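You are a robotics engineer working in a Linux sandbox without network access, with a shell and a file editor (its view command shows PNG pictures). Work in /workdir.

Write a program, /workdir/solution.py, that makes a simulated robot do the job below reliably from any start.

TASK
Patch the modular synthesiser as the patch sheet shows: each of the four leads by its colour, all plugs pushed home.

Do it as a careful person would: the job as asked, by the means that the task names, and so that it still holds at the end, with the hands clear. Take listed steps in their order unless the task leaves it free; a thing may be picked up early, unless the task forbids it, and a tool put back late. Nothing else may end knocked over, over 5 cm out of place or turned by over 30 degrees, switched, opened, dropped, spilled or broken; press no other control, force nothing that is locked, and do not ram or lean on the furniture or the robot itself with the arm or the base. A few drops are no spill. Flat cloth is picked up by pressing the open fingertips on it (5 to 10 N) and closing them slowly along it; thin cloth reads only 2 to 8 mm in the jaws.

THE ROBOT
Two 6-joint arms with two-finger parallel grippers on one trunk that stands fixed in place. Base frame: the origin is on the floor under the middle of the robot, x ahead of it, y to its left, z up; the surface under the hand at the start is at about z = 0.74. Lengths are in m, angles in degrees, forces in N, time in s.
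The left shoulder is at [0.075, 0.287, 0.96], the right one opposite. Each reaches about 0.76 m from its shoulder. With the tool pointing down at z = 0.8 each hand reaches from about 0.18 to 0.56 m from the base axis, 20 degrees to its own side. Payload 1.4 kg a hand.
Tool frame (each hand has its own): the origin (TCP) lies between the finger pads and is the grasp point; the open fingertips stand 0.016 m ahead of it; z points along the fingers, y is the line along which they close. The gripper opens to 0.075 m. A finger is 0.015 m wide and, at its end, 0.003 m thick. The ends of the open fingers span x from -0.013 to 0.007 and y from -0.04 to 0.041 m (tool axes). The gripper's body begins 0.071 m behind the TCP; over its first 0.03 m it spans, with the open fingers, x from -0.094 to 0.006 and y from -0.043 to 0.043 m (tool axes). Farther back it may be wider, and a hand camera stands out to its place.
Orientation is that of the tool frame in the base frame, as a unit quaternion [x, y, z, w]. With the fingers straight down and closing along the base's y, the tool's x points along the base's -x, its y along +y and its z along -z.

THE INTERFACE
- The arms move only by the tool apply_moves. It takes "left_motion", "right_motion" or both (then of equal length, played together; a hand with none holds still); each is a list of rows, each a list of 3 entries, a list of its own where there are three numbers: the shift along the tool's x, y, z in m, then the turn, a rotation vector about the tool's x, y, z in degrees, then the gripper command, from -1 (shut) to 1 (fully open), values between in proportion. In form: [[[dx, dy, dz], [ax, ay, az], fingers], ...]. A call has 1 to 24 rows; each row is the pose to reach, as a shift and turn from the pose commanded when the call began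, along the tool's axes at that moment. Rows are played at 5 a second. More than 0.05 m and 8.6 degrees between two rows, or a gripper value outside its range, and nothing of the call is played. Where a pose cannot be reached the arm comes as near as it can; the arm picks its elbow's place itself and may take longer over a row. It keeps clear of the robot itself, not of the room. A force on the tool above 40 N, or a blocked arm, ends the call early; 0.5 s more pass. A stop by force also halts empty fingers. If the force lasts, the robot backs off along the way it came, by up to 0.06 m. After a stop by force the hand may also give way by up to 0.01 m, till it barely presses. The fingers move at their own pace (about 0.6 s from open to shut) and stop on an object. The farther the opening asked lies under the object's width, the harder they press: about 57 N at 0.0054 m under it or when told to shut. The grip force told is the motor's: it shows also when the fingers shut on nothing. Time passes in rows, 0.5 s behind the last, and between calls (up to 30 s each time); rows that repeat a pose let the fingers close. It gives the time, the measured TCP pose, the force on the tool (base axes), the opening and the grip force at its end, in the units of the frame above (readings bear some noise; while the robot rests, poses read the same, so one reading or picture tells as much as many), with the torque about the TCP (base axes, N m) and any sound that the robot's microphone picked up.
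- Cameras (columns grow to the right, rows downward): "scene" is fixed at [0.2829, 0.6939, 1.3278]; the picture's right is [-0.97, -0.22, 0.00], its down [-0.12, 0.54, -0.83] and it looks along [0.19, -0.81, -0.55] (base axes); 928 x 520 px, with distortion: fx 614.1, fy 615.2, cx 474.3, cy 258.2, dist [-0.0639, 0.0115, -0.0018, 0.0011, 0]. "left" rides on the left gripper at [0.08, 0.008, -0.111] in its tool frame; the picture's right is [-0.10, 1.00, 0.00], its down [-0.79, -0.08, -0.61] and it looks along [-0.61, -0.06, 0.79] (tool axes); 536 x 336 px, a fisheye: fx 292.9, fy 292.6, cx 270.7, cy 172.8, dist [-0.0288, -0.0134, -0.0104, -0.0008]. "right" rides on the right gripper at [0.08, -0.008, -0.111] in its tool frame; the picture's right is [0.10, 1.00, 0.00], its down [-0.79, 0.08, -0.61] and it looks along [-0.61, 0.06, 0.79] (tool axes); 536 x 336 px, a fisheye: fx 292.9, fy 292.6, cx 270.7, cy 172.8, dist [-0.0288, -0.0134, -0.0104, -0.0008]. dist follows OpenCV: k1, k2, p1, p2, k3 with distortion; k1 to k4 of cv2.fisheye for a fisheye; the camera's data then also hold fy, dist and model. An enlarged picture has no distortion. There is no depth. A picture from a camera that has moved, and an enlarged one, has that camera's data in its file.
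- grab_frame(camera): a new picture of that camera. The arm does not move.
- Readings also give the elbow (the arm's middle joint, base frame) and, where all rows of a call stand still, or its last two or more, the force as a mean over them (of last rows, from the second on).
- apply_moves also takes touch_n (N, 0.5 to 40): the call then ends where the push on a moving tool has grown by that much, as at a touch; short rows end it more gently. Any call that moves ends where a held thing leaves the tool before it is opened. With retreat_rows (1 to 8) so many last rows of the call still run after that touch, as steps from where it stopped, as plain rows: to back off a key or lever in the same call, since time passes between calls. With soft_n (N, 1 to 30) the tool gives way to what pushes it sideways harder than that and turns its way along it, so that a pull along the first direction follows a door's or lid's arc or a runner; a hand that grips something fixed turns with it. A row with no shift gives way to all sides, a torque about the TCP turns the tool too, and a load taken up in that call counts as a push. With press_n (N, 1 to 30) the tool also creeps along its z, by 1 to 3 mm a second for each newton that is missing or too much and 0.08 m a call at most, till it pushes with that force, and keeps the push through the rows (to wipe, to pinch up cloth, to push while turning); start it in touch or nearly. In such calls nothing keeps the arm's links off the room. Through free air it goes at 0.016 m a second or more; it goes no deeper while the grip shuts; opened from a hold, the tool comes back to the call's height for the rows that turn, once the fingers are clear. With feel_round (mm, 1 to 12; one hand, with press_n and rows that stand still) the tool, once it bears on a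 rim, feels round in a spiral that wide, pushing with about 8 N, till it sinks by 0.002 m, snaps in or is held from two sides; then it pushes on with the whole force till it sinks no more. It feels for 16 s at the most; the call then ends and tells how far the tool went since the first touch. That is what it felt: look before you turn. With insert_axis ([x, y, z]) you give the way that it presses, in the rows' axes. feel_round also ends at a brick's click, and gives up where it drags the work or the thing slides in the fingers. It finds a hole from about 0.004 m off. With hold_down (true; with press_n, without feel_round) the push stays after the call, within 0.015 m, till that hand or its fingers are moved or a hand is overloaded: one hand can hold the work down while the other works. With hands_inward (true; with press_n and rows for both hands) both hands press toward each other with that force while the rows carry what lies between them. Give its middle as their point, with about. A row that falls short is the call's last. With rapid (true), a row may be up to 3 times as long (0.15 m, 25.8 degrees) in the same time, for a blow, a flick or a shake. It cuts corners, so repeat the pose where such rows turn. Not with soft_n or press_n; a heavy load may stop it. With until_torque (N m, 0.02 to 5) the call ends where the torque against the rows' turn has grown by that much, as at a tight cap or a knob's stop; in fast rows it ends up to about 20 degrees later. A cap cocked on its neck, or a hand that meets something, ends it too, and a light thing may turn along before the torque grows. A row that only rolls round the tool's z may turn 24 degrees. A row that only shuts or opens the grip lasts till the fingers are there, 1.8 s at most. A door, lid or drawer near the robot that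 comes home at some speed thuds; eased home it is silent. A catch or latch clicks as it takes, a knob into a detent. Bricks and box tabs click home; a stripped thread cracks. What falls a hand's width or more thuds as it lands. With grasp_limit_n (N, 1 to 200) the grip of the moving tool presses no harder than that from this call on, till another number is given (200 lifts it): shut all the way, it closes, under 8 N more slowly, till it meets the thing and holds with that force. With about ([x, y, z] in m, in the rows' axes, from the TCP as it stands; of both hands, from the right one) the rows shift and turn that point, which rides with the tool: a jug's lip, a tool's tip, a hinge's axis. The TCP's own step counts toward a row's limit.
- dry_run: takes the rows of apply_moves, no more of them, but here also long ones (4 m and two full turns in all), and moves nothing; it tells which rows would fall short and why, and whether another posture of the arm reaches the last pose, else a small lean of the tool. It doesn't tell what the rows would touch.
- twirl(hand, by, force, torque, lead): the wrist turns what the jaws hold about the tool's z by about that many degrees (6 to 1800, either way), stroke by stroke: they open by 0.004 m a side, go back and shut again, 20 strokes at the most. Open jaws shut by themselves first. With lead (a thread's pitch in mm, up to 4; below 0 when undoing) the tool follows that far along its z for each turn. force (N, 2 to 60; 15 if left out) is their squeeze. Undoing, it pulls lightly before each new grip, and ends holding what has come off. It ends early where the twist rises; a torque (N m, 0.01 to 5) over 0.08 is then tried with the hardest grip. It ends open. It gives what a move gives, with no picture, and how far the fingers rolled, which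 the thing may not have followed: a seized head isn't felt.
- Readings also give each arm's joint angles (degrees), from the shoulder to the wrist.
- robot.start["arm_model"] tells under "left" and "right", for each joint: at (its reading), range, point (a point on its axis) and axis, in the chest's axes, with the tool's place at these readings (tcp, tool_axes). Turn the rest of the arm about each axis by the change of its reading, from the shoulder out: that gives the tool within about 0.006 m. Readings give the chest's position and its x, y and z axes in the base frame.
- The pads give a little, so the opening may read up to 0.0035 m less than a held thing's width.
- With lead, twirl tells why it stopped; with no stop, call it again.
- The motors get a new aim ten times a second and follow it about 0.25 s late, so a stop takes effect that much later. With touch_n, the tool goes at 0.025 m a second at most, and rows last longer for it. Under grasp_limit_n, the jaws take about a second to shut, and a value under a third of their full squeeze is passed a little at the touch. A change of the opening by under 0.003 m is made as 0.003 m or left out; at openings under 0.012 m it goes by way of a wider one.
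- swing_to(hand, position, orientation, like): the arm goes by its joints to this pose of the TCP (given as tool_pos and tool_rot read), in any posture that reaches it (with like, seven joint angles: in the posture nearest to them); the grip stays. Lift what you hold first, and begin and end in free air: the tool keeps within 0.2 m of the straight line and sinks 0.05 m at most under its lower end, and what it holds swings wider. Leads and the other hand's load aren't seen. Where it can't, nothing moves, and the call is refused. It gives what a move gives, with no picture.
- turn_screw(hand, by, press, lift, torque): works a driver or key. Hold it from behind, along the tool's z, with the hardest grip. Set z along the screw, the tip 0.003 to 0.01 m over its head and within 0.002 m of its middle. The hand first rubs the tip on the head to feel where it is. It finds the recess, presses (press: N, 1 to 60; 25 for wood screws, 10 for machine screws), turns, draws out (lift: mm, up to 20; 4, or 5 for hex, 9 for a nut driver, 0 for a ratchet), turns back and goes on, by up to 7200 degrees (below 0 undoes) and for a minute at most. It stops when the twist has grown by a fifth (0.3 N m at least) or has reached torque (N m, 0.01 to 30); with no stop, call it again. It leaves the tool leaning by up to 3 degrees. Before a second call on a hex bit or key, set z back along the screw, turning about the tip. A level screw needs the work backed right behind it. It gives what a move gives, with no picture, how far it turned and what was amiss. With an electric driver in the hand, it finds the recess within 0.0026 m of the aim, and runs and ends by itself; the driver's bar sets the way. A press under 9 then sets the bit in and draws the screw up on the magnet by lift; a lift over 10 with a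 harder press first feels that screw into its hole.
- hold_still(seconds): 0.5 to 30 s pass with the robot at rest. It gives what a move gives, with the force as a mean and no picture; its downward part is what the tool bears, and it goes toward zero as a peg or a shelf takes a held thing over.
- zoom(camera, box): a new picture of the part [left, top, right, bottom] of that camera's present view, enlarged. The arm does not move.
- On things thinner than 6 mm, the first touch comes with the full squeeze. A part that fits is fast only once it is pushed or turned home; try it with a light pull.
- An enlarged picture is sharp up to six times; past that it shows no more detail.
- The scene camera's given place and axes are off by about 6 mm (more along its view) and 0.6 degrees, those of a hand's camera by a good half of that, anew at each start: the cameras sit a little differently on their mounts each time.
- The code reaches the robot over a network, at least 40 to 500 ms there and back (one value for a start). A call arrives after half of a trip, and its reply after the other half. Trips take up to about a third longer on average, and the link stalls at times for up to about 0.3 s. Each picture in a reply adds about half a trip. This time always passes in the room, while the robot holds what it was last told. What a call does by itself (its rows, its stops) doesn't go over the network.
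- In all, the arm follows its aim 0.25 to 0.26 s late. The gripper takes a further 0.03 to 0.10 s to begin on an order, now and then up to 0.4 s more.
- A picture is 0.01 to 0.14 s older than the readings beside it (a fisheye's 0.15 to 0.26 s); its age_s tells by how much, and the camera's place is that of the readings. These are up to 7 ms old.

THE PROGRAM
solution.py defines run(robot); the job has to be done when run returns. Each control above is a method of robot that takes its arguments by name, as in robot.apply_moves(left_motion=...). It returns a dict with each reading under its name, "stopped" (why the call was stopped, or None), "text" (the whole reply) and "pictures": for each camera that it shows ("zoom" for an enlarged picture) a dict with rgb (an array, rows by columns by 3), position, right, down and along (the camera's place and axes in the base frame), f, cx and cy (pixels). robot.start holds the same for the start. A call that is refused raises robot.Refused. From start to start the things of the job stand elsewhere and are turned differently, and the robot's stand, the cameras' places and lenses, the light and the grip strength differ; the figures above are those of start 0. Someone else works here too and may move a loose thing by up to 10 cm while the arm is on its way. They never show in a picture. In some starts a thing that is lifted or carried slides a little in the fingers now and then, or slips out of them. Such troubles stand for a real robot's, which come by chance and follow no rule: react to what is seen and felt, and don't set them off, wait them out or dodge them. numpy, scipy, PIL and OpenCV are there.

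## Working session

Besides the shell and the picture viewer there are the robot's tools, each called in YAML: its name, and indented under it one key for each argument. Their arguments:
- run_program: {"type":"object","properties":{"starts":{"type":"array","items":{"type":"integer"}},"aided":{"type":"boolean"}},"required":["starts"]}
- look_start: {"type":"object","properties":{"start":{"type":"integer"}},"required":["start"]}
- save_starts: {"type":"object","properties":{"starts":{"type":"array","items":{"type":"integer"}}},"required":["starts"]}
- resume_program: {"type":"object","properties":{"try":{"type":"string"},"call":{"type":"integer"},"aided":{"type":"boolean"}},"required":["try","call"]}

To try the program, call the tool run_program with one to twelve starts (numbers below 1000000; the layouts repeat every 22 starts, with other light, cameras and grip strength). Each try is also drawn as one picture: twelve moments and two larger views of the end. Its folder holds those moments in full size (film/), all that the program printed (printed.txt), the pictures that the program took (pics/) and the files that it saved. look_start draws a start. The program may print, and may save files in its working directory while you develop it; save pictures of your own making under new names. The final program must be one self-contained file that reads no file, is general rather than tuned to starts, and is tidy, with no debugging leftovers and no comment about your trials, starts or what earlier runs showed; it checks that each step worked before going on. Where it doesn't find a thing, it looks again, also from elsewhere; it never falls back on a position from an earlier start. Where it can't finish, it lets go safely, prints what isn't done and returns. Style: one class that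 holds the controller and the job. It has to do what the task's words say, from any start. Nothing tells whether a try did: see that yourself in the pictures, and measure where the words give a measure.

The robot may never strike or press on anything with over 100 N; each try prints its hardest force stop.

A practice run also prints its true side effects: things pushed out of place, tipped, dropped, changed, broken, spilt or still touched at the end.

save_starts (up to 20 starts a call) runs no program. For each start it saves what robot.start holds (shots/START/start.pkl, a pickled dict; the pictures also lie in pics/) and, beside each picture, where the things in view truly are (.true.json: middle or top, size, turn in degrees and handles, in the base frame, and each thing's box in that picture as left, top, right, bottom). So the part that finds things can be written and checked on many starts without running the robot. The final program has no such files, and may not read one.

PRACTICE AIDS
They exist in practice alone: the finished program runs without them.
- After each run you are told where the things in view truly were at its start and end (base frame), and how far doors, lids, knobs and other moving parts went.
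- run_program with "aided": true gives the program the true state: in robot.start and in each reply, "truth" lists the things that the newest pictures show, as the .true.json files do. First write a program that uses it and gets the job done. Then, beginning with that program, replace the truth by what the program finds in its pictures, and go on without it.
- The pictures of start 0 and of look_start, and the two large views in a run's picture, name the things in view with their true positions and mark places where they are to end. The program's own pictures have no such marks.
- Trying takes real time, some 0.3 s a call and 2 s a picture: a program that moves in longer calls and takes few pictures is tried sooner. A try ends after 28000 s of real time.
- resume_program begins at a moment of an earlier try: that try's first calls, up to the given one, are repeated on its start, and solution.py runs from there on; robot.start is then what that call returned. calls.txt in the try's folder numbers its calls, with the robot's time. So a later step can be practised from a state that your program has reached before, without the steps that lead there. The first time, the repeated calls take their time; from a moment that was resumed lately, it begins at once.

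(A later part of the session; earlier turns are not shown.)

```bash
cd /workdir && cat src/d_arms.py && sed -n 1,330p src/e_job.py
```

```text
# ---------------------------------------------------------------- the arms

def tool_pose(position, yaw, pitch, roll=0):
    """A tool pose. With no yaw and pitch the fingers point down; a pitch above 0 points them away from the robot."""
    return frame(position, Rotation.from_euler("ZYX", [yaw, -pitch, roll], degrees=True).as_matrix() * [-1, 1, -1])


def tool_angles(pose):
    return Rotation.from_matrix(pose[:3, :3] * [-1, 1, -1]).as_euler("ZYX", degrees=True) * [1, -1, 1]


def way_between(first, last, count):
    """So many evenly spaced tool poses after the first, up to the last."""
    ends = [np.r_[pose[:3, 3], tool_angles(pose)] for pose in (first, last)]
    return [tool_pose(row[:3], *row[3:]) for row in np.linspace(*ends, count + 1)[1:]]


def rows_between(first, last, pace):
    yaw, pitch, roll = np.abs(tool_angles(last) - tool_angles(first))
    return int(max(norm(last[:3, 3] - first[:3, 3]) / pace, (np.hypot(yaw, pitch) + roll) / 7)) + 1


def arm_chain(model, chest):
    """An arm's moving joints in the base frame."""
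    used = norm(model["axis"], axis=1) > 0.5
    tool = frame(model["tcp"], Rotation.from_matrix(np.transpose(model["tool_axes"])).as_matrix())
    return SimpleNamespace(used=used, at=np.radians(model["at"])[used], limits=np.radians(model["range"])[used].T, tool=chest @ tool,
                           points=placed(chest, model["point"])[used], axes=unit(np.array(model["axis"])[used]) @ chest[:3, :3].T)


def forward(arm, angles):
    """The tool's pose at these joint angles, and how it moves with each of them."""
    pose, points, axes = np.eye(4), [], []
    for point, axis, angle in zip(arm.points, arm.axes, angles - arm.at):
        points.append(placed(pose, point))
        axes.append(pose[:3, :3] @ axis)
        rotation = turn(axis * angle)
        pose = pose @ frame(point - rotation @ point, rotation)
    pose = pose @ arm.tool
    return pose, np.hstack([np.cross(axes, pose[:3, 3] - points), axes]).T


def solve(arm, goal):
    """The joint angles that put the tool at a pose, whatever their limits."""
    angles = arm.at
    for _ in range(25):
        pose, slopes = forward(arm, angles)
        miss = offset(goal, pose, pose[:3, 3])
        if norm(miss) < 1e-5:
            break
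        step = slopes.T @ np.linalg.solve(slopes @ slopes.T + 1e-5 * np.eye(6), miss)
        angles = angles + step * min(1, 0.5 / np.abs(step).max())
    return angles


def joint_change(arm, angles, change):
    """How the tool is carried when the joints turn on from these angles."""
    return forward(arm, angles + change)[0] @ inv(forward(arm, angles)[0])


def within_limits(arm, angles):
    return (angles > arm.limits[0] + 0.03).all() and (angles < arm.limits[1] - 0.03).all()


def eased(arm, pose):
    """The pose, with the fingers pitched away from the robot as far as the wrist's stop demands."""
    yaw, pitch, roll = tool_angles(pose)
    for tilt in range(0, 30, 2):
        trial = tool_pose(pose[:3, 3], yaw, pitch + tilt, roll)
        if solve(arm, trial)[3] < arm.limits[1, 3] - 0.025:
            return trial
    return pose


def hand_points(arm, angles):
    """Points that outline a hand: fingers, body, camera, and the wrist with its motor."""
    pose, slopes = forward(arm, angles)
    fingers = np.linspace(grid([-0.007, 0.006], [-0.02, 0.02], [FINGERTIP]), grid([-0.094, 0.006], [-0.04, 0.04], [-0.07]), 7)
    hand = np.vstack([fingers.reshape(-1, 3), grid([-0.094, -0.044, 0.006], [-0.055, 0, 0.055], [-0.075, -0.11]),
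                      grid([0.066, 0.094], [-0.022, 0.022], [-0.1, -0.13]), grid([-0.075, -0.013], [-0.02, 0.02], [-0.16, -0.2])])
    across, along = slopes[3:, 3:5].T
    motor = [0.031 * (np.cos(angle) * across + np.sin(angle) * np.cross(along, across)) - distance * along
             for angle, distance in grid(np.radians(np.arange(0, 360, 30)), [0.05, 0.072, 0.093])]
    return np.vstack([placed(pose, hand), placed(pose, [-0.044, 0, -0.166]) + motor])


def pinch_pose(plug, yaw, pitch, along):
    """The tool pose whose fingertips rest on the table either side of a lying plug, so far along its barrel."""
    place = placed(plug, [along, 0, 0])
    place[2] = ground_of(plug) + 0.0063 * abs(np.sin(np.radians(pitch)))
    return tool_pose(place, (yaw + 180) % 360 - 180, pitch) @ frame([0, 0, -FINGERTIP])


def ground_of(plug):
    """The height of the lowest point of a lying plug's barrel."""
    return placed(plug, [[0, 0, 0], [BARREL_LENGTH, 0, 0]])[:, 2].min() - BARREL_RADIUS


def fingertip_height(tool):
    return placed(tool, [[0.006, 0, FINGERTIP], [-0.0065, 0, FINGERTIP]])[:, 2].min()


def centred(tool, plug):
    """The pose in the tool's frame that a lying plug takes when fingers that rest on the table shut on it."""
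    plug = inv(tool) @ raised(plug, fingertip_height(tool) - ground_of(plug))
    axis, side = unit(plug[:3, 0] * [1, 0, 1]), np.array([0, np.sign(plug[1, 1]), 0])
    return frame(middle_of(plug) * [1, 0, 1] - axis * BARREL_LENGTH / 2, np.transpose([axis, side, np.cross(axis, side)]))


def raised(pose, height):
    return shifted(pose, [0, 0, height])


# ---------------------------------------------------------------- the job

class Patcher:
    """Patches the synthesiser. Each hand takes one end of a lead off the table, and they plug in by turns.

    Poses are true poses in the base frame; only commands and readings are in the arms' own, slightly wrong terms.
    A step that fails raises RuntimeError.
    """

    def __init__(self, robot):
        self.robot = robot
        self.reading = start = robot.start
        chest = frame(start["chest position"], Rotation.from_matrix(np.transpose(start["chest axes"])).as_matrix())
        self.arms = {hand: arm_chain(start["arm_model"][hand], chest) for hand in SIDES}
        self.command = {hand: self.read_pose(hand) for hand in SIDES}
        self.opening = {hand: FULL_WIDTH for hand in SIDES}
        self.joint_error = {hand: np.zeros(6) for hand in SIDES}
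        self.told_mount = {hand: inv(camera_pose(start["pictures"][hand])) @ self.read_pose(hand) for hand in SIDES}
        self.mount = dict(self.told_mount)
        self.trail = {}
        self.held = {}
        self.panel = None
        self.patch = {}
        self.seated = {}

    # ------------------------------------------------------------ moving

    def read_pose(self, hand):
        return frame(self.reading[hand + "_tool_pos"], Rotation.from_quat(self.reading[hand + "_tool_rot"]).as_matrix())

    def angles(self, hand):
        return np.radians(self.reading[hand + "_joint angles"])[self.arms[hand].used]

    def correction(self, hand):
        return joint_change(self.arms[hand], self.angles(hand), self.joint_error[hand])

    def pose(self, hand):
        return self.correction(hand) @ self.read_pose(hand)

    def as_command(self, hand, pose, force=(0, 0, 0)):
        """The command that brings the tool to a pose and has its fingertips press with a force there."""
        angles = solve(self.arms[hand], pose)
        slopes = forward(self.arms[hand], angles)[1]
        torques = slopes.T @ np.r_[force, np.cross(FINGERTIP * pose[:3, 2], force)]
        return joint_change(self.arms[hand], angles, torques / STIFFNESS - self.joint_error[hand]) @ pose

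    def reaches(self, hand, pose):
        """Whether the hand can take this pose, clear of the synthesiser, its plugs and the robot's bench."""
        arm = self.arms[hand]
        angles = solve(arm, pose)
        if norm(forward(arm, angles)[0] - pose) > 1e-3 or not within_limits(arm, angles - self.joint_error[hand]):
            return False
        points = hand_points(arm, angles)
        on_bench = (points[:, 0] < BENCH_EDGE + 0.01) & (points[:, 2] < BENCH_TOP + 0.01)
        x, y, z = placed(inv(self.panel), points).T
        on_synth = (np.abs(y) < 0.174) & (np.abs(x) < 0.079) & (z < np.where(x < 0, 0.009, 0.024))
        on_plugs = [(np.hypot(x - jack[0], y - jack[1]) < 0.028) & (z < 0.055) for jack in self.seated.values()]
        return not (on_bench.any() or on_synth.any() or np.any(on_plugs))

    def rows(self, hand, commands):
        grip = 2 * self.opening[hand] / FULL_WIDTH - 1
        return [[step[:3, 3].tolist(), np.degrees(turn_vector(step[:3, :3])).tolist(), grip]
                for step in inv(self.command[hand]) @ np.array(commands)]

    def allows(self, paths):
        """Whether the robot lets its hands take these poses together, clear of each other and of its body."""
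        motions = {hand + "_motion": self.rows(hand, [eased(self.arms[hand], self.as_command(hand, pose)) for pose in path])
                   for hand, path in paths.items()}
        return "fall short" not in self.robot.dry_run(**motions)["text"]

    def play(self, commands, rests=1, pace=0.035, **options):
        """Send the hands through their lists of commands, in step, and see that no plug was lost on the way."""
        ways = {hand: [self.command[hand]] for hand in commands}
        for goals in zip(*commands.values()):
            count = max(rows_between(way[-1], goal, pace) for way, goal in zip(ways.values(), goals))
            for way, goal in zip(ways.values(), goals):
                way += way_between(way[-1], goal, count)
        ways = {hand: [eased(self.arms[hand], row) for row in way[1:] + way[-1:] * rests] for hand, way in ways.items()}
        while any(ways.values()):
            motions = {hand + "_motion": self.rows(hand, way[:24]) for hand, way in ways.items()}
            self.reading = self.robot.apply_moves(**motions, **options)
            cut_short = self.reading["stopped"] or "out of reach" in self.reading["text"]
            for hand, way in ways.items():
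                self.command[hand] = self.read_pose(hand) if cut_short else way[:24][-1]
                del way[:len(way) if cut_short else 24]
        for hand in list(self.held):
            if self.reading[hand + "_width"] < 0.006:
                del self.held[hand]
                raise RuntimeError(f"the plug slipped out of the {hand} hand")

    def move(self, paths, pace=0.035):
        """Lead the hands through their lists of poses, and see that they arrive."""
        for limit in (0.008, 0.02):
            self.play({hand: [self.as_command(hand, pose) for pose in path] for hand, path in paths.items()}, pace=pace)
            paths = {hand: path[-1:] for hand, path in paths.items() if norm(self.pose(hand)[:3, 3] - path[-1][:3, 3]) > limit}
            if not paths:
                return
            self.command.update({hand: self.read_pose(hand) for hand in paths})
        raise RuntimeError(f"the {min(paths)} hand did not get where it was sent")

    def adjust(self, hand, goal):
        """Make a short move from where the hand has got to in free air, which also takes out what it trails."""
        self.trail[hand] = inv(self.read_pose(hand)) @ self.command[hand]
        self.bear(hand, [goal], 0)

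    def bear(self, hand, goals, force, **options):
        """Go on from an adjusting move through these poses, bearing down with a force."""
        self.play({hand: [self.as_command(hand, goal, [0, 0, -force]) @ self.trail[hand] for goal in goals]}, pace=0.008, **options)

    def grip(self, hand, opening):
        self.opening[hand] = opening
        self.play({hand: [self.command[hand]]}, rests=1 if opening else 3)
        return self.reading[hand + "_width"]

    def station(self, hand, x, y, z, yaw, pitch):
        """A pose given for the left hand, or its mirror image for the right."""
        return tool_pose([x, SIDES[hand] * y, z], SIDES[hand] * yaw, pitch)

    def park(self, hand, *away_from):
        """Take a free hand up and out to its side, clear of where the other one is and is to work."""
        if hand not in self.held:
            self.opening[hand] = FULL_WIDTH
            inner = max(SIDES[hand] * y for y in (self.pose(OTHER[hand])[1, 3], *away_from))
            self.move({hand: [self.station(hand, 0.31, np.clip(inner + 0.27, 0.24, 0.5), 0.97, 0, -3)]})

    def free_hands(self):
        return [hand for hand in SIDES if hand not in self.held]

    # ------------------------------------------------------------ looking

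    def look(self, hand, box):
        picture = self.robot.zoom(camera=hand, box=box)["pictures"]["zoom"]
        view = SimpleNamespace(rgb=picture["rgb"].astype(np.float32), f=picture["f"], centre=np.array([picture["cx"], picture["cy"]]),
                               pose=self.pose(hand) @ inv(self.mount[hand]), tool=self.mount[hand],
                               read=camera_pose(picture) @ self.told_mount[hand])
        view.clear = hand_mask(view, self.reading[hand + "_width"])
        return view

    def track_panel(self, view):
        """The panel's pose in a view's camera frame, sought about where it was; None if it isn't there."""
        guess = inv(view.pose) @ self.panel
        pose, rings, _ = fit_panel(view, guess, True, (12, 8, 5, 3, 2))
        if rings >= 3:
            return pose
        return match_panel(view, scattered(guess, [0.004, 0.02, 0.03], 1500, np.random.default_rng(0)), True)

    def find_panel(self):
        """Search the table for the synthesiser with the free hands."""
        guesses = np.array([flat_frame([x, y, PANEL_Z], heading) for x, y, heading in
                            grid(np.arange(0.4, 0.68, 0.012), np.arange(-0.3, 0.31, 0.012), np.arange(-24, 25, 8))])
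        for station in ((0.39, 0.12, 1.0, -10, 25), (0.4, 0.18, 0.98, -5, 35), (0.34, 0.1, 1.03, -20, 20)):
            self.move({hand: [self.station(hand, *station)] for hand in self.free_hands()})
            for hand in self.free_hands():
                view = self.look(hand, WIDE_BOX)
                pose = match_panel(view, inv(view.pose) @ guesses, True)
                if pose is not None:
                    self.panel = levelled(view.pose @ pose)
                    return
        raise RuntimeError("the synthesiser is not to be seen")

    def calibrate_cameras(self):
        """Find where each hand's camera sits, from the fingertips that it sees."""
        wanting = list(SIDES)
        for station in ((0.3, 0.16, 0.97, 0, -10), (0.3, 0.1, 0.92, 0, -10), (0.33, 0.2, 0.92, 10, -15), (0.38, 0.2, 1.03, 0, 60)):
            self.move({hand: [self.station(hand, *station)] for hand in SIDES})
            for hand in list(wanting):
                mount = fit_fingers(self.look(hand, FINGER_BOX), self.reading[hand + "_width"])
                if mount is not None:
                    self.mount[hand] = mount
                    wanting.remove(hand)
            if not wanting:
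                return
        raise RuntimeError("a camera does not show its fingertips")

    def calibrate_arms(self):
        """Find how far each joint stands from its reading, by looking at the panel from several postures."""
        for _ in range(3):
            self.find_panel()
            sightings = []
            for station in ((-0.2, 0.1, 0.17, -10, 8), (-0.1, 0.09, 0.12, -15, 25), (-0.075, 0.085, 0.07, -20, 52), (-0.15, 0.1, 0.17, -5, 42)):
                self.move({hand: [self.panel @ self.station(hand, *station)] for hand in SIDES})
                for hand in SIDES:
                    view = self.look(hand, WIDE_BOX)
                    pose = self.track_panel(view)
                    if pose is not None:
                        sightings.append((hand, self.angles(hand), view.read, pose))
            if all(sum(sighting[0] == hand for sighting in sightings) >= 3 for hand in SIDES) and self.explain(sightings):
                return
        raise RuntimeError("the views of the panel do not agree")

    def explain(self, sightings):
        """Take the joint errors, camera tilts and panel pose that explain the sightings, if any do."""
        spread = np.r_[np.tile([0.035] * 6 + [0.008] * 3, 2), 0.03, 0.03, 0.1]

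        def unpack(values):
            *arms, (x, y, heading) = np.split(values * spread, [9, 18])
            tips = {hand: placed(mount, [0, 0, FINGERTIP]) for hand, mount in self.mount.items()}
            return ({hand: arm[:6] for hand, arm in zip(SIDES, arms)},
                    {hand: nudged(self.mount[hand], np.r_[0, 0, 0, arm[6:]], tips[hand]) for hand, arm in zip(SIDES, arms)},
                    nudged(self.panel, [x, y, 0, 0, 0, heading], self.panel[:3, 3]))

        def misses(values):
            errors, mounts, panel = unpack(values)
            seen = [joint_change(self.arms[hand], angles, errors[hand]) @ read @ inv(mounts[hand]) @ pose
                    for hand, angles, read, pose in sightings]
            return np.r_[np.ravel([offset(pose, panel, panel[:3, 3]) / np.repeat([0.0007, 0.004], 3) for pose in seen]), values]

        fit = least_squares(misses, np.zeros(len(spread)), loss="soft_l1", f_scale=2)
        if np.abs(fit.fun).mean() > 2:
            return False
        self.joint_error, self.mount, self.panel = unpack(fit.x)
        return True

    def read_patch(self):
        """Read off the sheet which two jacks each lead joins."""
        tilt = frame(0, turn([0, -np.radians(60), 0]))
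        guesses = np.array([flat_frame(self.panel[:3, 3] + [x, y, z], heading) @ tilt for x, y, z, heading in
                            grid([0.07, 0.11, 0.15, 0.19], np.arange(-0.2, 0.21, 0.012), np.arange(0.06, 0.21, 0.012), [-15, 0, 15])])
        for station in ((-0.14, 0.09, 0.23, -10, 58), (-0.15, 0.14, 0.2, -15, 66), (-0.17, 0.09, 0.25, 0, 52)):
            self.move({hand: [self.panel @ self.station(hand, *station)] for hand in SIDES})
            for hand in SIDES:
                view = self.look(hand, WIDE_BOX)
                drawing = match_panel(view, inv(view.pose) @ guesses, False, 2.0)
                patch = drawing is not None and read_sheet(view, drawing)
                if patch:
                    self.patch = {colour: dict(zip(SIDES, sorted((JACKS[name] for name in names), key=lambda jack: -jack[1])))
                                  for colour, names in patch.items()}
                    return
        raise RuntimeError("the patch sheet could not be read")

    def survey(self, colour, count):
        """Look over the table with the free hands till so many loose plugs of a colour show. Gives them and the clutter map."""
        views, plugs = [], []
        known = [self.pose(hand) @ plug for hand, plug in self.held.items()]
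        least = max([0.19 - SIDES[hand] * self.pose(hand)[1, 3] for hand in self.held], default=0)
        for x, y, *rest in ((0.33, 0.12, 1.0, 0, -2), (0.38, 0.2, 0.97, 0, 8), (0.33, 0.3, 0.98, 0, -2), (0.38, 0.09, 0.96, -10, 12),
                            (0.43, 0.28, 0.97, 0, 25), (0.29, 0.1, 0.93, 0, -12)):
            self.move({hand: [self.station(hand, x, max(y, least), *rest)] for hand in self.free_hands()})
            for hand in self.free_hands():
                views.append(self.look(hand, WIDE_BOX))
                for plug in lying_plugs(views[-1], colour):
                    if all(norm(middle_of(plug) - middle_of(other)) > 0.012 for other in plugs + known):
                        plugs.append(plug)
            if len(plugs) >= count:
                return plugs, clutter_map(views, colour)
        raise RuntimeError(f"a {colour} plug is not to be seen on the table")

    def plug_near(self, hand, colour, plug, box):
        """A fresh look at a plug that lies under the hand; None if it is gone."""
        plugs = lying_plugs(self.look(hand, box), colour)
        nearest = min(plugs, key=lambda other: norm(middle_of(other) - middle_of(plug)), default=None)
        return nearest if plugs and norm(middle_of(nearest) - middle_of(plug)) < 0.04 else None

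    def inspect(self, hand, colour):
        """Measure how the plug sits between the fingers."""
        view = self.look(hand, PLUG_BOX)
        pose, share = fit_plug(view, tint_of(view.rgb, colour), view.tool @ self.held[hand], [0.004, 0.0006, 0.0003, 1e-4, 0.006, 0.03])
        if share > 0.4:
            self.held[hand] = inv(view.tool) @ pose
        return share > 0.4

    # ------------------------------------------------------------ taking a lead off the table

    def first_grasp(self, hand, grasps):
        """The first of these grasps that the hand can go down on; None if there is none."""
        for grasp in grasps:
            if self.reaches(hand, grasp) and self.reaches(hand, raised(grasp, 0.03)) \
                    and self.allows({hand: [raised(grasp, 0.07), raised(grasp, 0.035), shifted(grasp, [0, -SIDES[hand] * 0.003, 0])]}):
                return grasp
        return None

    def plugging_grasp(self, hand, plug):
        """The tilted grasp from which a lying plug can be stood in a jack."""
        return self.first_grasp(hand, [pinch_pose(plug, heading_of(plug), PICK_PITCH, GRIP_PLACE)])

    def carrying_grasp(self, hand, plug):
        """An upright grasp of a lying plug. Where room is short, the fingers may swing the plug round as they shut."""
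        return self.first_grasp(hand, (pinch_pose(plug, heading_of(plug) + flip + SIDES[hand] * twist, pitch, BARREL_LENGTH / 2)
                                       for flip, twist, pitch in grid([0, 180], [0, 15, 30], [0, -12, 12, -24, 24, 36])))

    def pick(self, hand, colour, plug, grasp_of):
        """Go down on a lying plug and grip it. False, with the hand raised, if it isn't there or doesn't come right."""
        self.opening[hand] = 0.06
        grasp = grasp_of(hand, plug)
        if grasp is None:
            return False
        over = tool_pose([*grasp[:2, 3], grasp[2, 3] + 0.07], *tool_angles(grasp))
        self.move({hand: [shifted(over, [0, SIDES[hand] * 0.02, 0.04]), raised(grasp, 0.04)]})
        for height, box in ((0.014, PANEL_BOX), (-0.003, PLUG_BOX)):
            plug = self.plug_near(hand, colour, plug, box)
            grasp = None if plug is None else grasp_of(hand, plug)
            if grasp is None:
                self.move({hand: [raised(self.pose(hand), 0.03)]})
                return False
            self.opening[hand] = PICK_WIDTH + 0.02 * abs(plug[:3, 0] @ grasp[:3, 1])
            self.adjust(hand, raised(grasp, height))
        return self.shut_on(hand, colour, plug, exactly=grasp_of == self.plugging_grasp)

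    def shut_on(self, hand, colour, plug, exactly=True):
        """Grip the plug that lies between the fingers. False, with the hand raised, if it doesn't come right."""
        if 0.008 < self.grip(hand, 0) < 0.0115:
            self.held[hand] = centred(self.pose(hand), plug)
            seen = self.inspect(hand, colour)
            if not exactly or seen and abs(placed(inv(self.held[hand]), [0, 0, FINGERTIP])[0] - GRIP_PLACE) < 0.0065:
                return True
            del self.held[hand]
        self.leave_plug(hand)
        return False

    def leave_plug(self, hand):
        self.grip(hand, PICK_WIDTH)
        self.move({hand: [raised(self.pose(hand), 0.05)]})

    def free_spot(self, hand, clutter):
        """The best place to lay a plug for this hand's tilted grasp."""
        places = grid(np.arange(0.23, 0.4, 0.01), np.arange(0, 0.21, 0.01), [0, 15, 30])
        spots = [flat_frame([x, SIDES[hand] * y, TABLE_Z + BARREL_RADIUS], SIDES[hand] * heading) for x, y, heading in places]
        costs = [0.5 * clutter_about(clutter, spot) for spot in spots] + (((places - [0.26, 0.08, 15]) / [0.04, 0.07, 20]) ** 2).sum(1)
        for index in np.argsort(costs):
            spot = spots[index]
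            if all(self.reaches(hand, raised(pinch_pose(spot, heading_of(spot), PICK_PITCH, along), height))
                   for along, height in ((0, 0), (0.018, 0), (0.018, 0.03))):
                return spot
        raise RuntimeError("there is no room to lay a plug")

    def set_down(self, hand, spot):
        """Carry the held plug to a spot, turned as near to the spot's heading as the wrist allows, and rest it there."""
        here = self.pose(hand)
```

```bash
cd /workdir && sed -n 330,610p src/e_job.py
```

```text
        here = self.pose(hand)
        plug = here @ self.held[hand]
        yaw, pitch, _ = tool_angles(here)
        pitch += np.degrees(np.arcsin(plug[2, 0])) * np.sign(self.held[hand][0, 0])
        swing = (heading_of(spot) - heading_of(plug) + 180) % 360 - 180
        for share, ahead, easing in grid([1, 0.75, 0.5, 0.25, 0], [0, 0.02, 0.05], [0, 0.35, 0.7]):
            tool = tool_pose(0, (yaw + share * swing + 180) % 360 - 180, pitch * (1 - easing))
            tool = shifted(tool, middle_of(spot) + [ahead, 0, 0] - middle_of(tool @ self.held[hand]))
            tool = raised(tool, TABLE_Z - min(ground_of(tool @ self.held[hand]), fingertip_height(tool)))
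            if self.reaches(hand, tool) and self.reaches(hand, raised(tool, 0.04)):
                break
        else:
            tool = here
        path = [raised(here, 0.035), raised(tool, 0.035), raised(tool, 0.01), raised(tool, -0.003)]
        if here[0, 3] > tool[0, 3] + 0.07:
            path.insert(1, tool_pose([tool[0, 3] + 0.04, here[1, 3], tool[2, 3] + 0.035], yaw, tool_angles(tool)[1]))
        if OTHER[hand] in self.held:
            self.make_way(OTHER[hand], path + [here, pinch_pose(spot, heading_of(spot), PICK_PITCH, GRIP_PLACE)])
        self.park(OTHER[hand], spot[1, 3])
        self.move({hand: path[:-1]}, 0.025)
        self.move({hand: path[-1:]}, 0.005)
        tool = self.pose(hand)
        plug = tool @ self.held.pop(hand)
        return flat_frame([*plug[:2, 3], min(ground_of(plug), fingertip_height(tool)) + BARREL_RADIUS], heading_of(plug))

    def regrip(self, hand, colour, plug):
        """Tilt the hand about a plug that it has set down. The fingers stay close, as the cable would swing it round."""
        grasp = self.plugging_grasp(hand, plug)
        if grasp is None:
            self.leave_plug(hand)
            return False
        self.grip(hand, CAGE_WIDTH)
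        self.move({hand: [raised(grasp, 0.002)]})
        self.adjust(hand, raised(grasp, -0.003))
        return self.shut_on(hand, colour, plug)

    def take_plug(self, hand, colour, sight=None):
        """Get the lead's end on this hand's side into the hand, held for plugging."""
        for _ in range(8):
            plugs, clutter = sight or self.survey(colour, len(self.free_hands()))
            sight = None
            plug = max(plugs, key=lambda other: SIDES[hand] * other[1, 3])
            carrier = hand if self.held or SIDES[hand] * plug[1, 3] > -0.17 else OTHER[hand]
            self.park(OTHER[carrier], plug[1, 3])
            if carrier == hand and clutter_about(clutter, plug) < 3 and self.plugging_grasp(hand, plug) is not None:
                if self.pick(hand, colour, plug, self.plugging_grasp):
                    return
            elif self.pick(carrier, colour, plug, self.carrying_grasp):
                forwards = self.held[carrier][0, 0] < 0
                plug = self.set_down(carrier, self.free_spot(hand, clutter))
                if carrier != hand or not forwards:
                    self.leave_plug(carrier)
                    sight = [plug], clutter
                elif self.regrip(hand, colour, plug):
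                    return
        raise RuntimeError(f"the {hand} hand got no hold of a {colour} plug")

    def make_way(self, hand, poses):
        """Hold a plug out of the way of the other hand's poses, but within the lead's reach of them."""
        inner = max(SIDES[hand] * pose[1, 3] for pose in poses)
        for apart in np.arange(0.15, 0.23, 0.02):
            goal = self.waiting(hand, inner + apart)
            if self.allows({hand: [shifted(goal, [0, -SIDES[hand] * 0.015, 0])] * len(poses), OTHER[hand]: poses}):
                break
        if not -0.04 < SIDES[hand] * (goal[1, 3] - self.pose(hand)[1, 3]) < 0.005:
            self.carry_low(hand, goal)

    def carry_low(self, hand, goal):
        here = self.pose(hand)
        self.move({hand: [raised(here, goal[2, 3] + 0.02 - here[2, 3]), raised(goal, 0.02), goal]}, 0.025)

    def waiting(self, hand, y):
        """A pose that holds the plug about level, just over the table, so that its cable does not lift the other plug."""
        level = -np.degrees(np.arctan2(-self.held[hand][2, 0], -self.held[hand][0, 0]))
        for easing, x in grid([0, 5, 10, 20], [0.28, 0.26, 0.3]):
            pose = self.station(hand, x, y, TABLE_Z + 0.03, 10, level + easing)
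            if self.reaches(hand, pose):
                break
        return pose

    def take_lead(self, colour):
        """Get one end of a lead into each hand. The hand farther from it goes first and draws it toward the middle."""
        sight = self.survey(colour, 2)
        first = "right" if sum(plug[1, 3] for plug in sight[0]) > 0 else "left"
        self.take_plug(first, colour, sight)
        self.carry_low(first, self.waiting(first, 0.11))
        self.take_plug(OTHER[first], colour)

    # ------------------------------------------------------------ plugging in

    def upright(self, hand, place, height):
        """The tool pose that stands the held plug over a place on the panel, with its tip at this height."""
        way = placed(self.panel, place) - self.arms[hand].points[0]
        yaw = np.degrees(np.arctan2(way[1], way[0])) - heading_of(self.panel)
        yaw = -SIDES[hand] * np.clip(-SIDES[hand] * yaw, 0, 25)
        plug = self.panel @ flat_frame(place + [0, 0, height + PIN_LENGTH], yaw) @ frame(0, turn([0, -np.pi / 2, 0]))
        return plug @ inv(self.held[hand])

    def tip(self, hand):
        """Where the held plug's tip is in the panel's frame."""
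        return placed(inv(self.panel) @ self.pose(hand) @ self.held[hand], [-PIN_LENGTH, 0, 0])

    def sight_panel(self, hand):
        view = self.look(hand, PANEL_BOX)
        pose = self.track_panel(view)
        if pose is not None:
            self.panel = view.pose @ pose
        return pose is not None

    def follow_panel(self, hand):
        """Sight the panel from close over it, where the view is too flat for more than a small correction."""
        view = self.look(hand, PANEL_BOX)
        pose, _, count = fit_panel(view, inv(view.pose) @ self.panel, True, (8, 5, 3, 2), (0.002, 0.008))
        if count >= 40:
            self.panel = view.pose @ pose

    def bring_lead(self, first, jack):
        """Carry the lead up to the synthesiser, with the first plug before its jack and the other beside it."""
        goals = {first: self.upright(first, jack - [0.04, 0, 0], 0.03),
                 OTHER[first]: self.upright(OTHER[first], np.array([-0.09, jack[1] - SIDES[first] * 0.14, 0]), 0.035)}
        middle = np.mean([pose[1, 3] for hand in SIDES for pose in (self.pose(hand), goals[hand])])
        self.move({hand: [raised(self.pose(hand), 0.83 - self.pose(hand)[2, 3]),
                          tool_pose([0.37, middle + side * 0.08, 0.88], 0, 10), goals[hand]] for hand, side in SIDES.items()}, 0.025)

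    def aim(self, hand, colour, jack):
        """Bring the held plug's tip just short of a jack and just over the panel. Gives the way that the hand faces there."""
        self.move({hand: [self.upright(hand, jack, 0.014)]}, 0.015)
        self.inspect(hand, colour)
        self.follow_panel(hand)
        ahead = unit((inv(self.panel) @ self.pose(hand))[:3, 2] * [1, 1, 0])
        for _ in range(5):
            self.adjust(hand, self.upright(hand, jack - 0.004 * ahead, 0.003))
            self.follow_panel(hand)
            miss = self.tip(hand) - jack
            if abs(np.cross(miss, ahead)[2]) < 0.0008 and -0.006 < miss @ ahead < -0.002:
                break
        return ahead

    def find_hole(self, hand, colour, jack, shift):
        """Get the tip into a jack's mouth. The camera tells depth poorly, so the tip lands short and slides ahead."""
        ahead = self.aim(hand, colour, jack + shift)
        start = self.tip(hand) * [1, 1, 0]
        for stretch in np.arange(0, 0.016, 0.001).reshape(-1, 4):
            self.bear(hand, [self.upright(hand, start + way * ahead, 0) for way in stretch], 2.5)
            self.follow_panel(hand)
            if self.tip(hand)[2] < -0.0012:
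                return True
        return False

    def leaning(self, hand, mouth, depth, pitch, roll=0):
        """The tool pose that holds the plug so deep in a jack, leant about the jack's mouth by these angles."""
        pose = self.upright(hand, mouth, -depth)
        lean = np.radians(pitch) * pose[:3, 1] + np.radians(roll) * np.cross(pose[:3, 1], self.panel[:3, 2])
        return nudged(pose, np.r_[0, 0, 0, lean], placed(self.panel, mouth))

    def ease_in(self, hand, jack):
        """Sink the pin from the jack's mouth to its catch, and learn from that how the plug leans in the fingers."""
        self.bear(hand, [self.upright(hand, self.tip(hand) * [1, 1, 0], -0.005)] * 2, 4)
        self.follow_panel(hand)
        tool = inv(self.panel) @ self.pose(hand)
        ahead = unit(tool[:3, 2] * [1, 1, 0])
        beyond = (self.tip(hand) - jack) @ ahead
        lean = beyond / (PIN_LENGTH + BARREL_LENGTH) + np.radians(1.5)
        self.held[hand] = inv(tool) @ nudged(tool @ self.held[hand], np.r_[-beyond * ahead, lean * tool[:3, 1]], self.tip(hand))
        for pitch in (0, 4, -4, 8, -8):
            self.bear(hand, [self.leaning(hand, self.tip(hand) * [1, 1, 0], 0.006, pitch)] * 2, 7)
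            self.follow_panel(hand)
            if self.tip(hand)[2] < -0.0045:
                return pitch
        return None

    def seat(self, hand, colour, jack):
        """Steer the held plug into a jack and push it home; if it wedges, draw it out and begin again."""
        self.move({hand: [self.upright(hand, jack - [0.04, 0, 0], 0.03)]}, 0.025)
        if not self.sight_panel(hand):
            raise RuntimeError("the panel is not where it was")
        for back in (0, 0.005, 0, 0.008, 0):
            pitch = self.ease_in(hand, jack) if self.find_hole(hand, colour, jack, [-back, 0, 0]) else None
            if pitch is not None and self.push_home(hand, pitch):
                return
            self.move({hand: [raised(self.pose(hand), 0.02)]}, 0.006)
        raise RuntimeError(f"a {colour} plug does not go into its jack")

    def pressing(self, hand, pose, force):
        """The command that presses the plug down with a force, or with as much of it as the soft arm can give."""
        arm = self.arms[hand]
        way = np.r_[0.2 * unit(pose[:2, 2]), -1]
        for part in np.arange(force, 0, -1.0):
            command = self.as_command(hand, pose, part * way)
            if norm(solve(arm, command) - self.angles(hand)) < GREATEST_TWIST and norm(command[:3, 3] - pose[:3, 3]) < GREATEST_LAG:
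                return command
        return self.as_command(hand, pose)

    def push_home(self, hand, pitch):
        """Push the entered plug harder and harder till it snaps in, rocking it so that it cannot wedge. Then ease off."""
        mouth = self.tip(hand) * [1, 1, 0]
        stages = [(12, 0, 0), (16, 0, 0)]
        stages += [(force, lean, roll) for force, swing, roll in ((19, 4, 0), (22, 7, 0), (26, 7, 1.5), (29, 7, -1.5))
                   for lean in swing * np.array([0, 0.5, 1, 0.5, 0, -0.5, -1, -0.5])]
        for force, lean, roll in stages:
            pose = self.leaning(hand, mouth, 0.011, pitch + lean, roll)
            self.play({hand: [self.pressing(hand, pose, force)]}, pace=0.02)
            _p("   stage", force, lean, roll)
            snapped = "snap" in self.reading["text"]
            if snapped or self.reading["stopped"]:
                break
        if snapped and not self.reading["stopped"]:
            self.play({hand: [self.pressing(hand, self.leaning(hand, mouth, 0.014, pitch + lean + extra, roll), force + 2)
                              for extra in (0, 2, 2, 0, 0, -2, -2, 0)]})
        if not self.reading["stopped"]:
            self.play({hand: [self.pressing(hand, pose, part) for part in np.linspace(force, 0, 5)[1:]]})
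        self.play({hand: [self.read_pose(hand)]})
        return snapped

    def let_go(self, hand):
        """Open the fingers a little and draw them back off a plug that stands in the panel."""
        del self.held[hand]
        self.grip(hand, 0.018)
        self.move({hand: [self.pose(hand) @ frame([0, 0, -0.05])]}, 0.015)

    def gap_under(self, hand, colour, jack):
        """How far the plug in a jack stands off the panel; None if none is seen there."""
        self.grip(hand, 0.05)
        self.follow_panel(hand)
        view = self.look(hand, [200, 20, 340, 160])
        guess = inv(view.pose) @ self.panel @ frame(jack + [0, 0, 0.002], turn([0, -np.pi / 2, 0]))
        pose, share = fit_plug(view, tint_of(view.rgb, colour), guess, [0.005, 0.0005, 0.0003, 1e-4, 0.01, 0.03])
        return (inv(self.panel) @ view.pose @ pose)[2, 3] if share > 0.5 else None

    def plug_in(self, colour):
        """Plug in the held ends of a lead, the one for the back row first."""
        jacks = self.patch[colour]
        hands = sorted(self.held, key=lambda hand: -jacks[hand][0])
        self.bring_lead(hands[0], jacks[hands[0]])
        for hand in hands:
            self.seat(hand, colour, jacks[hand])
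            self.seated[colour, hand] = jacks[hand]
            self.let_go(hand)
            self.gap_under(hand, colour, jacks[hand])
            self.move({hand: [shifted(self.pose(hand), [-0.05, SIDES[hand] * 0.04, 0.04])]})
            self.park(hand, placed(self.panel, jacks[OTHER[hand]])[1])
        self.panel = levelled(self.panel)

    def lay_down(self):
        """Put whatever the hands hold back on the table, and raise them."""
        self.command = {hand: self.read_pose(hand) for hand in SIDES}
        self.move({hand: [raised(self.pose(hand), max(0.88 - self.pose(hand)[2, 3], 0))] for hand in SIDES}, 0.015)
        for hand in self.free_hands():
            self.park(hand)
        if self.held:
            goals = {hand: self.waiting(hand, 0.1) for hand in self.held}
            self.move({hand: [raised(goal, 0.08), raised(goal, -0.015)] for hand, goal in goals.items()}, 0.02)
            self.held.clear()
            for hand in goals:
                self.leave_plug(hand)

    def patch_lead(self, colour):
        for _ in range(4):
            try:
                self.take_lead(colour)
                self.plug_in(colour)
                return
            except (RuntimeError, self.robot.Refused) as trouble:
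                print(f"The {colour} lead: {trouble}.")
                if any(colour == done for done, _ in self.seated):
                    raise
                self.lay_down()
                self.find_panel()

    def run(self):
        self.calibrate_cameras()
        self.calibrate_arms()
        self.read_patch()
        for colour in COLOURS:
            self.patch_lead(colour)


def run(robot):
    Patcher(robot).run()
```

```bash
cd /workdir && cat devlog.py ed.py sm.py tc.py rv.py x3.py t23.py; ls runs; nproc; free -g
```

```text
# ================================================================ development logging (not in the final file)
import time as _time, pickle as _pickle, functools as _ft, traceback as _tb
np.set_printoptions(suppress=True, linewidth=220, precision=1)
_LOG = open("trace.txt", "w"); _VIEWS = []; _S = SimpleNamespace(n=0, depth=0, truth={}, t0=_time.time())
def _p(*a):
    print("%3d" % _S.n, " " * _S.depth, *a, file=_LOG, flush=True)
def _fmt(v):
    if isinstance(v, np.ndarray) and v.shape == (4, 4): return "<%s h%.0f>" % (v[:3, 3] * 1e3, heading_of(v))
    if isinstance(v, np.ndarray): return str(v * 1e3) if v.size < 7 else "arr"
    if isinstance(v, (list, tuple)): return "[" + ",".join(_fmt(k) for k in v[:4]) + "]"
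    if isinstance(v, float): return "%.4f" % v
    if isinstance(v, (str, bool, int, np.bool_)) or v is None: return str(v)
    return getattr(v, "__name__", "_")
class _Robot:
    def __init__(s, r): s.r = r; s.start = r.start; s.Refused = r.Refused
    def __getattr__(s, name):
        def call(**kw):
            if hasattr(_S, "job"): _STATES[_S.n] = _pickle.dumps({k: v for k, v in vars(_S.job).items() if k not in ("robot", "reading")})
            _S.n += 1; t = _time.time(); m = getattr(s.r, name)(**kw)
            if m.get("truth") is not None: _S.truth = m["truth"]
            if name == "dry_run" and "short" in m["text"]: _p("dry", m["text"][:200])
            if name == "apply_moves":
                hs = [h for h in SIDES if h + "_motion" in kw]
                extra = [l for l in m["text"].split("\n") if not l.startswith(("time", "left_", "right_", "chest", "left joints", "right joints"))]
                _p("mv", "t%.0f r%.1f" % (m["time"], _time.time() - t), len(kw[hs[0] + "_motion"]), *["%s %s %s F%s w%.1f g%.0f" % (h[0], np.array(m[h + "_tool_pos"]) * 1e3,
                   tool_angles(frame(0, Rotation.from_quat(m[h + "_tool_rot"]).as_matrix())), np.array(m[h + "_force"]), m[h + "_width"] * 1e3, m[h + "_finger_force"]) for h in hs], m["stopped"] or "", extra or "")
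            return m
        return call
def _wrap(name, after=None):
    f = getattr(Patcher, name)
    @_ft.wraps(f)
    def g(self, *a, **k):
        if after is None: _p(">", name, *map(_fmt, a))
        _S.depth += 1
        try: r = f(self, *a, **k)
        except Exception as e:
            _S.depth -= 1; _p("!", name, repr(e)); raise
        _S.depth -= 1
        if after: after(self, r, *a)
        elif r is not None: _p("<", name, _fmt(r))
        return r
    setattr(Patcher, name, g)
def _true_plug(colour, near):
    c = [t for t in _S.truth if t["name"] == colour + " patch plug"]
    return min(c, key=lambda t: norm(t["centre"] - near)) if c else None
def _look(self, v, hand, box):
    _VIEWS.append(dict(n=_S.n, hand=hand, f=v.f, centre=v.centre, pose=v.pose, tool=v.tool, width=self.reading[hand + "_width"], held=self.held.get(hand), panel=self.panel, truth=_S.truth, colour=getattr(_S, "colour", None)))
def _held(self, hand):
    H = self.held[hand]
    return "tip in tool %s axis %.1f %.1f" % (placed(H, [-PIN_LENGTH, 0, 0]) * 1e3, np.degrees(np.arctan2(-H[2, 0], -H[0, 0])), np.degrees(np.arcsin(H[1, 0])))
def _inspect(self, r, hand, colour, *a):
    _S.colour = colour; _p("inspect", r, _held(self, hand))
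def _sight(self, r, hand, *a):
    out = ""
    if hand in self.held:
        out = "pitch %.1f " % np.degrees(np.arcsin((inv(self.panel) @ self.pose(hand) @ self.held[hand])[0, 0])) + "tip %s" % (self.tip(hand) * 1e3)
        cen = placed(self.pose(hand) @ self.held[hand], [0.01, 0, 0]); t = _true_plug(getattr(_S, "colour", ""), cen)
        if t: out += " true plug %s tilt %s" % (np.array(t["centre"]) * 1e3, t["tilt"])
    _p("sight", r, _fmt(self.panel), out)
def _near(self, r, hand, colour, *a):
    t = r is not None and _true_plug(colour, middle_of(r))
    _p("plug_near", _fmt(r), "err %s %.0f tilt %.1f true %.0f" % ((placed(r, [0.01, 0, 0]) - t["centre"]) * 1e3, (heading_of(r) - t["yaw"] + 90) % 360 - 180, np.degrees(np.arcsin(r[2, 0])), 90 - t["tilt"]) if t else "")
def _explain(self, r, s):
    _p("explain", r, len(s), {h: np.degrees(e) for h, e in self.joint_error.items()}, {h: (self.mount[h][:3, 3] - self.told_mount[h][:3, 3]) * 1e3 for h in SIDES}, _fmt(self.panel))
_LAG = []
def _lag(self, r, commands, *a):
    for h in commands:
        _LAG.append(dict(n=_S.n, hand=h, cmd=solve(self.arms[h], self.command[h]), read=solve(self.arms[h], self.read_pose(h)), angles=self.angles(h), force=self.reading[h + "_force"],
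                         stopped=self.reading["stopped"], path=[solve(self.arms[h], c) for c in commands[h]], held=h in self.held, tip=self.tip(h) if h in self.held else None))
    for h in commands:
        if h in self.held and -0.025 < self.tip(h)[2] < -0.002 and self.tip(h)[0] > -0.065:
            t = _true_plug(getattr(_S, "colour", ""), self.pose(h)[:3, 3]); _p("   tip", self.tip(h) * 1e3, t and (np.array(t["centre"]) * 1e3, t["tilt"]))
_wrap("play", _lag)
_wrap("look", _look); _wrap("inspect", _inspect); _wrap("sight_panel", _sight); _wrap("follow_panel", _sight); _wrap("plug_near", _near); _wrap("explain", _explain)
for _n in [n for n in vars(Patcher) if not n.startswith("_") and n not in ("look inspect follow_panel sight_panel plug_near explain read_pose angles correction pose as_command reaches play move adjust grip station park first_grasp free_hands track_panel plugging_grasp carrying_grasp upright tip run make_way rows allows waiting bear pressing leaning".split())]: _wrap(_n)
_STATES = {}
_init = Patcher.__init__
def _init2(self, robot):
    _S.job = self; _init(self, robot)
Patcher.__init__ = _init2
def restore(robot, name, n):
    """the job as it stood after call n of a run"""
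    job = Patcher.__new__(Patcher); vars(job).update(_pickle.loads(_pickle.load(open("/workdir/runs/%s/states.pkl" % name, "rb"))[n]))
    job.robot = robot; _S.n = n; _S.job = job; job.reading = robot.hold_still(seconds=0.5); return job
_run = run
def run(robot):
    try: globals().get("experiment", _run)(_Robot(robot))
    except Exception as e: _p(_tb.format_exc()[-600:] if not isinstance(e, RuntimeError) else ""); print("FAILED", repr(e))
    finally:
        _pickle.dump(_VIEWS, open("views.pkl", "wb")); _pickle.dump(_LAG, open("lag.pkl", "wb")); _pickle.dump(_STATES, open("states.pkl", "wb")); print("calls", _S.n, "real %.0f" % (_time.time() - _S.t0))
import glob
def sub(old,new,count=1):
    hits=[f for f in glob.glob('/workdir/src/*.py')+['/workdir/devlog.py'] if old in open(f).read()]
    assert len(hits)==1,(hits,old)
    s=open(hits[0]).read(); assert s.count(old)==count,(s.count(old),old)
    open(hits[0],'w').write(s.replace(old,new))
def method(name,new):
    """replace a whole function or method"""
    import re
    for f in glob.glob('/workdir/src/*.py'):
        s=open(f).read()
        m=re.search(r'^( *)def %s\(.*?(?=^\1def |^\1# ---|^def |^class |^# ---|\Z)'%name,s,re.S|re.M)
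        if m:
            gap=m.group(0)[len(m.group(0).rstrip('\n')):]
            open(f,'w').write(s[:m.start()]+(new.strip('\n')+gap if new.strip() else '')+s[m.end():]); return
    assert 0,name
# summary per run: sm.py RUNPREFIX
import sys,re,glob
for d in sorted(glob.glob(f'/workdir/runs/{sys.argv[1]}*')):
    L=open(d+'/trace.txt').read().split('\n'); print(d.split('/')[-1]); cur=''
    stage='';tilt='';holes=0;F=''
    for l in L:
        w=l.split()
        if len(w)<2: continue
        if '> take_lead' in l:
            if cur: print(cur)
            cur=' %s@%s '%(w[3][0].upper(),w[0])
        elif '> pick' in l: cur+=w[3][0]+('P' if 'plugging' in l else 'C')
        elif '< pick' in l or '< regrip' in l: cur+=' ' if 'True' in l else '! '
        elif '> regrip' in l: cur+='g'
        elif '> seat' in l: holes=0; n=0; cur+='| %s@%s'%(w[3][0],w[0]); tilt=''
        elif '> find_hole' in l: holes+=1
        elif 'sight' in l and 'tilt' in l and holes==1 and '< find_hole' not in cur[-1:] and not tilt: tilt=l.split('tilt')[1].strip()
        elif '> push_home' in l: cur+=' t%s h%d e%s'%(tilt,holes,w[4]); n=0
        elif ' stage ' in l: n+=1; stage='%s/%s'%(w[2],w[3])
        elif '< push_home' in l: cur+=' n%d %s %s'%(n,stage,'ok' if 'True' in l else 'NO')
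        elif '< gap_under' in l: cur+=' g%.1f '%(float(w[3])*1e3)
        elif w[1]=='!': cur+=' [%s %s] '%(w[0],' '.join(w[2:])[:70]) if ' '.join(w[3:])[:40] not in cur[-90:] else ''
        elif w[1]=='mv' and ('blocked' in l or 'force on' in l.lower() or 'exceed' in l): cur+=' STOP@%s '%w[0]
        if 'thud' in l: cur+=' THUD@%s '%w[0]
    print(cur)
# compact trace: tc.py RUN pattern|number [lines]
import sys,re,glob
d=sorted(glob.glob(f'/workdir/runs/{sys.argv[1]}*'))[-1]; L=open(d+'/trace.txt').read().split('\n')
a=sys.argv[2]; i=next(i for i,l in enumerate(L) if (l.split()[:1] and l.split()[0].isdigit() and int(l.split()[0])>=int(a) if a.isdigit() else re.search(a,l)))
out=[]
for l in L[i:]:
    l=re.sub(r' +',' ',l).replace('[ ','[').replace(' ]',']').replace('hand out of reach, approached as far as the arm can','OOR').strip()
    l=re.sub(r"'stops so far: [^']*',? ?",'',l).replace('[]','').replace('. ',' ').replace('.]',']')
    l=re.sub(r'mv t\d+ r[\d.]+ ','',l); l=re.sub(r'sight True <[^>]*>','S',l).replace('true plug ','T').replace('array','').replace(' tip in tool','')
    l=l.replace('the arm would meet the other arm','ARM').replace('hand would fall short','short')
    if ' dry ' in l: l=l[:70]
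    if re.match(r'\d+ tip ',l) and out: out[-1]=re.sub(r' [lr] \[[^\]]*\]','',out[-1],count=1)+' '+l.split(' ',1)[1].replace(',',''); continue
    out.append(l[:220])
print('\n'.join(out[:int(sys.argv[3]) if len(sys.argv)>3 else 999]))
# load the views of a run, in order, with their images
exec(open('/workdir/tv.py').read())
import json
def run_dir(run): return sorted(glob.glob(f'/workdir/runs/{run}*'))[-1]
def views(run):
    d=run_dir(run); V=pickle.load(open(d+'/views.pkl','rb'))
    fs=sorted(glob.glob(d+'/pics/*_zoom.png'),key=lambda f:int(f.split('/')[-1].split('_')[0]))
    fs=fs[len(fs)-len(V):]
    out={}
    for m,f in zip(V,fs):
        m['file']=f; out[m['n']]=SimpleNamespace(**m)
    return out
def load(v):
    v.rgb=cv2.imread(v.file)[...,::-1].astype(np.float32); v.clear=hand_mask(v,v.width); return v
def show(ims,cols=3,w=520):
    ims=[cv2.resize(np.ascontiguousarray(np.clip(i,0,255).astype(np.uint8)),(w,w*i.shape[0]//i.shape[1]),interpolation=cv2.INTER_AREA) for i in ims]
    while len(ims)%cols: ims.append(ims[0]*0)
    cv2.imwrite('/workdir/view/m.png',np.vstack([np.hstack(ims[i:i+cols]) for i in range(0,len(ims),cols)])[...,::-1])
def label(im,t):
    im=np.ascontiguousarray(np.clip(im,0,255).astype(np.uint8)); cv2.putText(im,str(t),(4,22),0,0.7,(255,0,255),2); return im
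def dots(im,px,c=(0,255,255),r=1):
    for x in np.atleast_2d(px): cv2.circle(im,tuple(np.rint(np.clip(x,-9999,9999)).astype(int)),r,c,-1)
if __name__=='__main__' and sys.argv[0].endswith('rv.py'):
    V=views(sys.argv[1]); ns=[]
    for a in sys.argv[4:]:
        lo,hi=map(int,a.split('-')) if '-' in a else (int(a),int(a)); ns+=[n for n in V if lo<=n<=hi]
    show([label(load(V[n]).rgb,f'{n} {V[n].hand}') for n in ns],int(sys.argv[2]),int(sys.argv[3])); print(ns)
def tr(j, hand="right", colour="blue", box=WIDE_BOX):
    j.look(hand, box)
    _p("T", [(np.array(t["centre"]) * 1e3, t["yaw"], t["tilt"]) for t in _S.truth if t["name"] in (colour + " patch plug", "modular synthesiser")])
def experiment(robot):
    j = restore(robot, "019_start101", 147)
    P = j.panel
    j.move({"right": [P @ tool_pose([-0.09, -0.33, 0.1], 30, 20), P @ tool_pose([-0.075, -0.27, 0.025], 50, 38)]})
    here = j.pose("left"); yaw, pitch, _ = tool_angles(here)
    j.move({"left": [raised(here, 0.04), P @ tool_pose([-0.1, -0.09, 0.03], yaw, 25)]})
    for z in (0.16, 0.2, 0.23, 0.26, 0.28, 0.3, 0.32, 0.34, 0.36, 0.38, 0.40):
        goal = P @ tool_pose([-0.085, -0.09, z - 0.058], yaw, 25 + (z - 0.16) * 150)
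        j.play({"left": [j.as_command("left", goal)]}, pace=0.007); tr(j, box=[130, 0, 410, 200])
exec(open('rv.py').read().split("if __name__")[0])
V=views(sys.argv[1])
for n,v in V.items():
    if int(sys.argv[2])<=n<=int(sys.argv[3]): print(n,v.hand,[(np.array(t['centre'])*1e3,t['tilt'],t['yaw']+90,t['foot_top_z']) for t in v.truth if t['name']==(sys.argv[4] if len(sys.argv)>4 else 'red')+' patch plug'])
003_start0
004_start3
004_start9
005_start3
006_start14
006_start19
006_start5
006_start6
007_start19
007_start5
008_start3
008_start5
009_start5
010_start3
010_start5
011_start3
012_start3
012_start5
013_start3
013_start5
013_start9
014_start15
014_start3
014_start5
014_start9
015_start5
016_start15
016_start5
016_start9
017_start5
018_start0
018_start15
018_start5
018_start9
019_start101
019_start102
019_start104
019_start105
019_start106
019_start107
019_start108
019_start109
020_start101
021_start101
2
               total        used        free      shared  buff/cache   available
Mem:               3           0           3           0           0           3
Swap:              0           0           0
```

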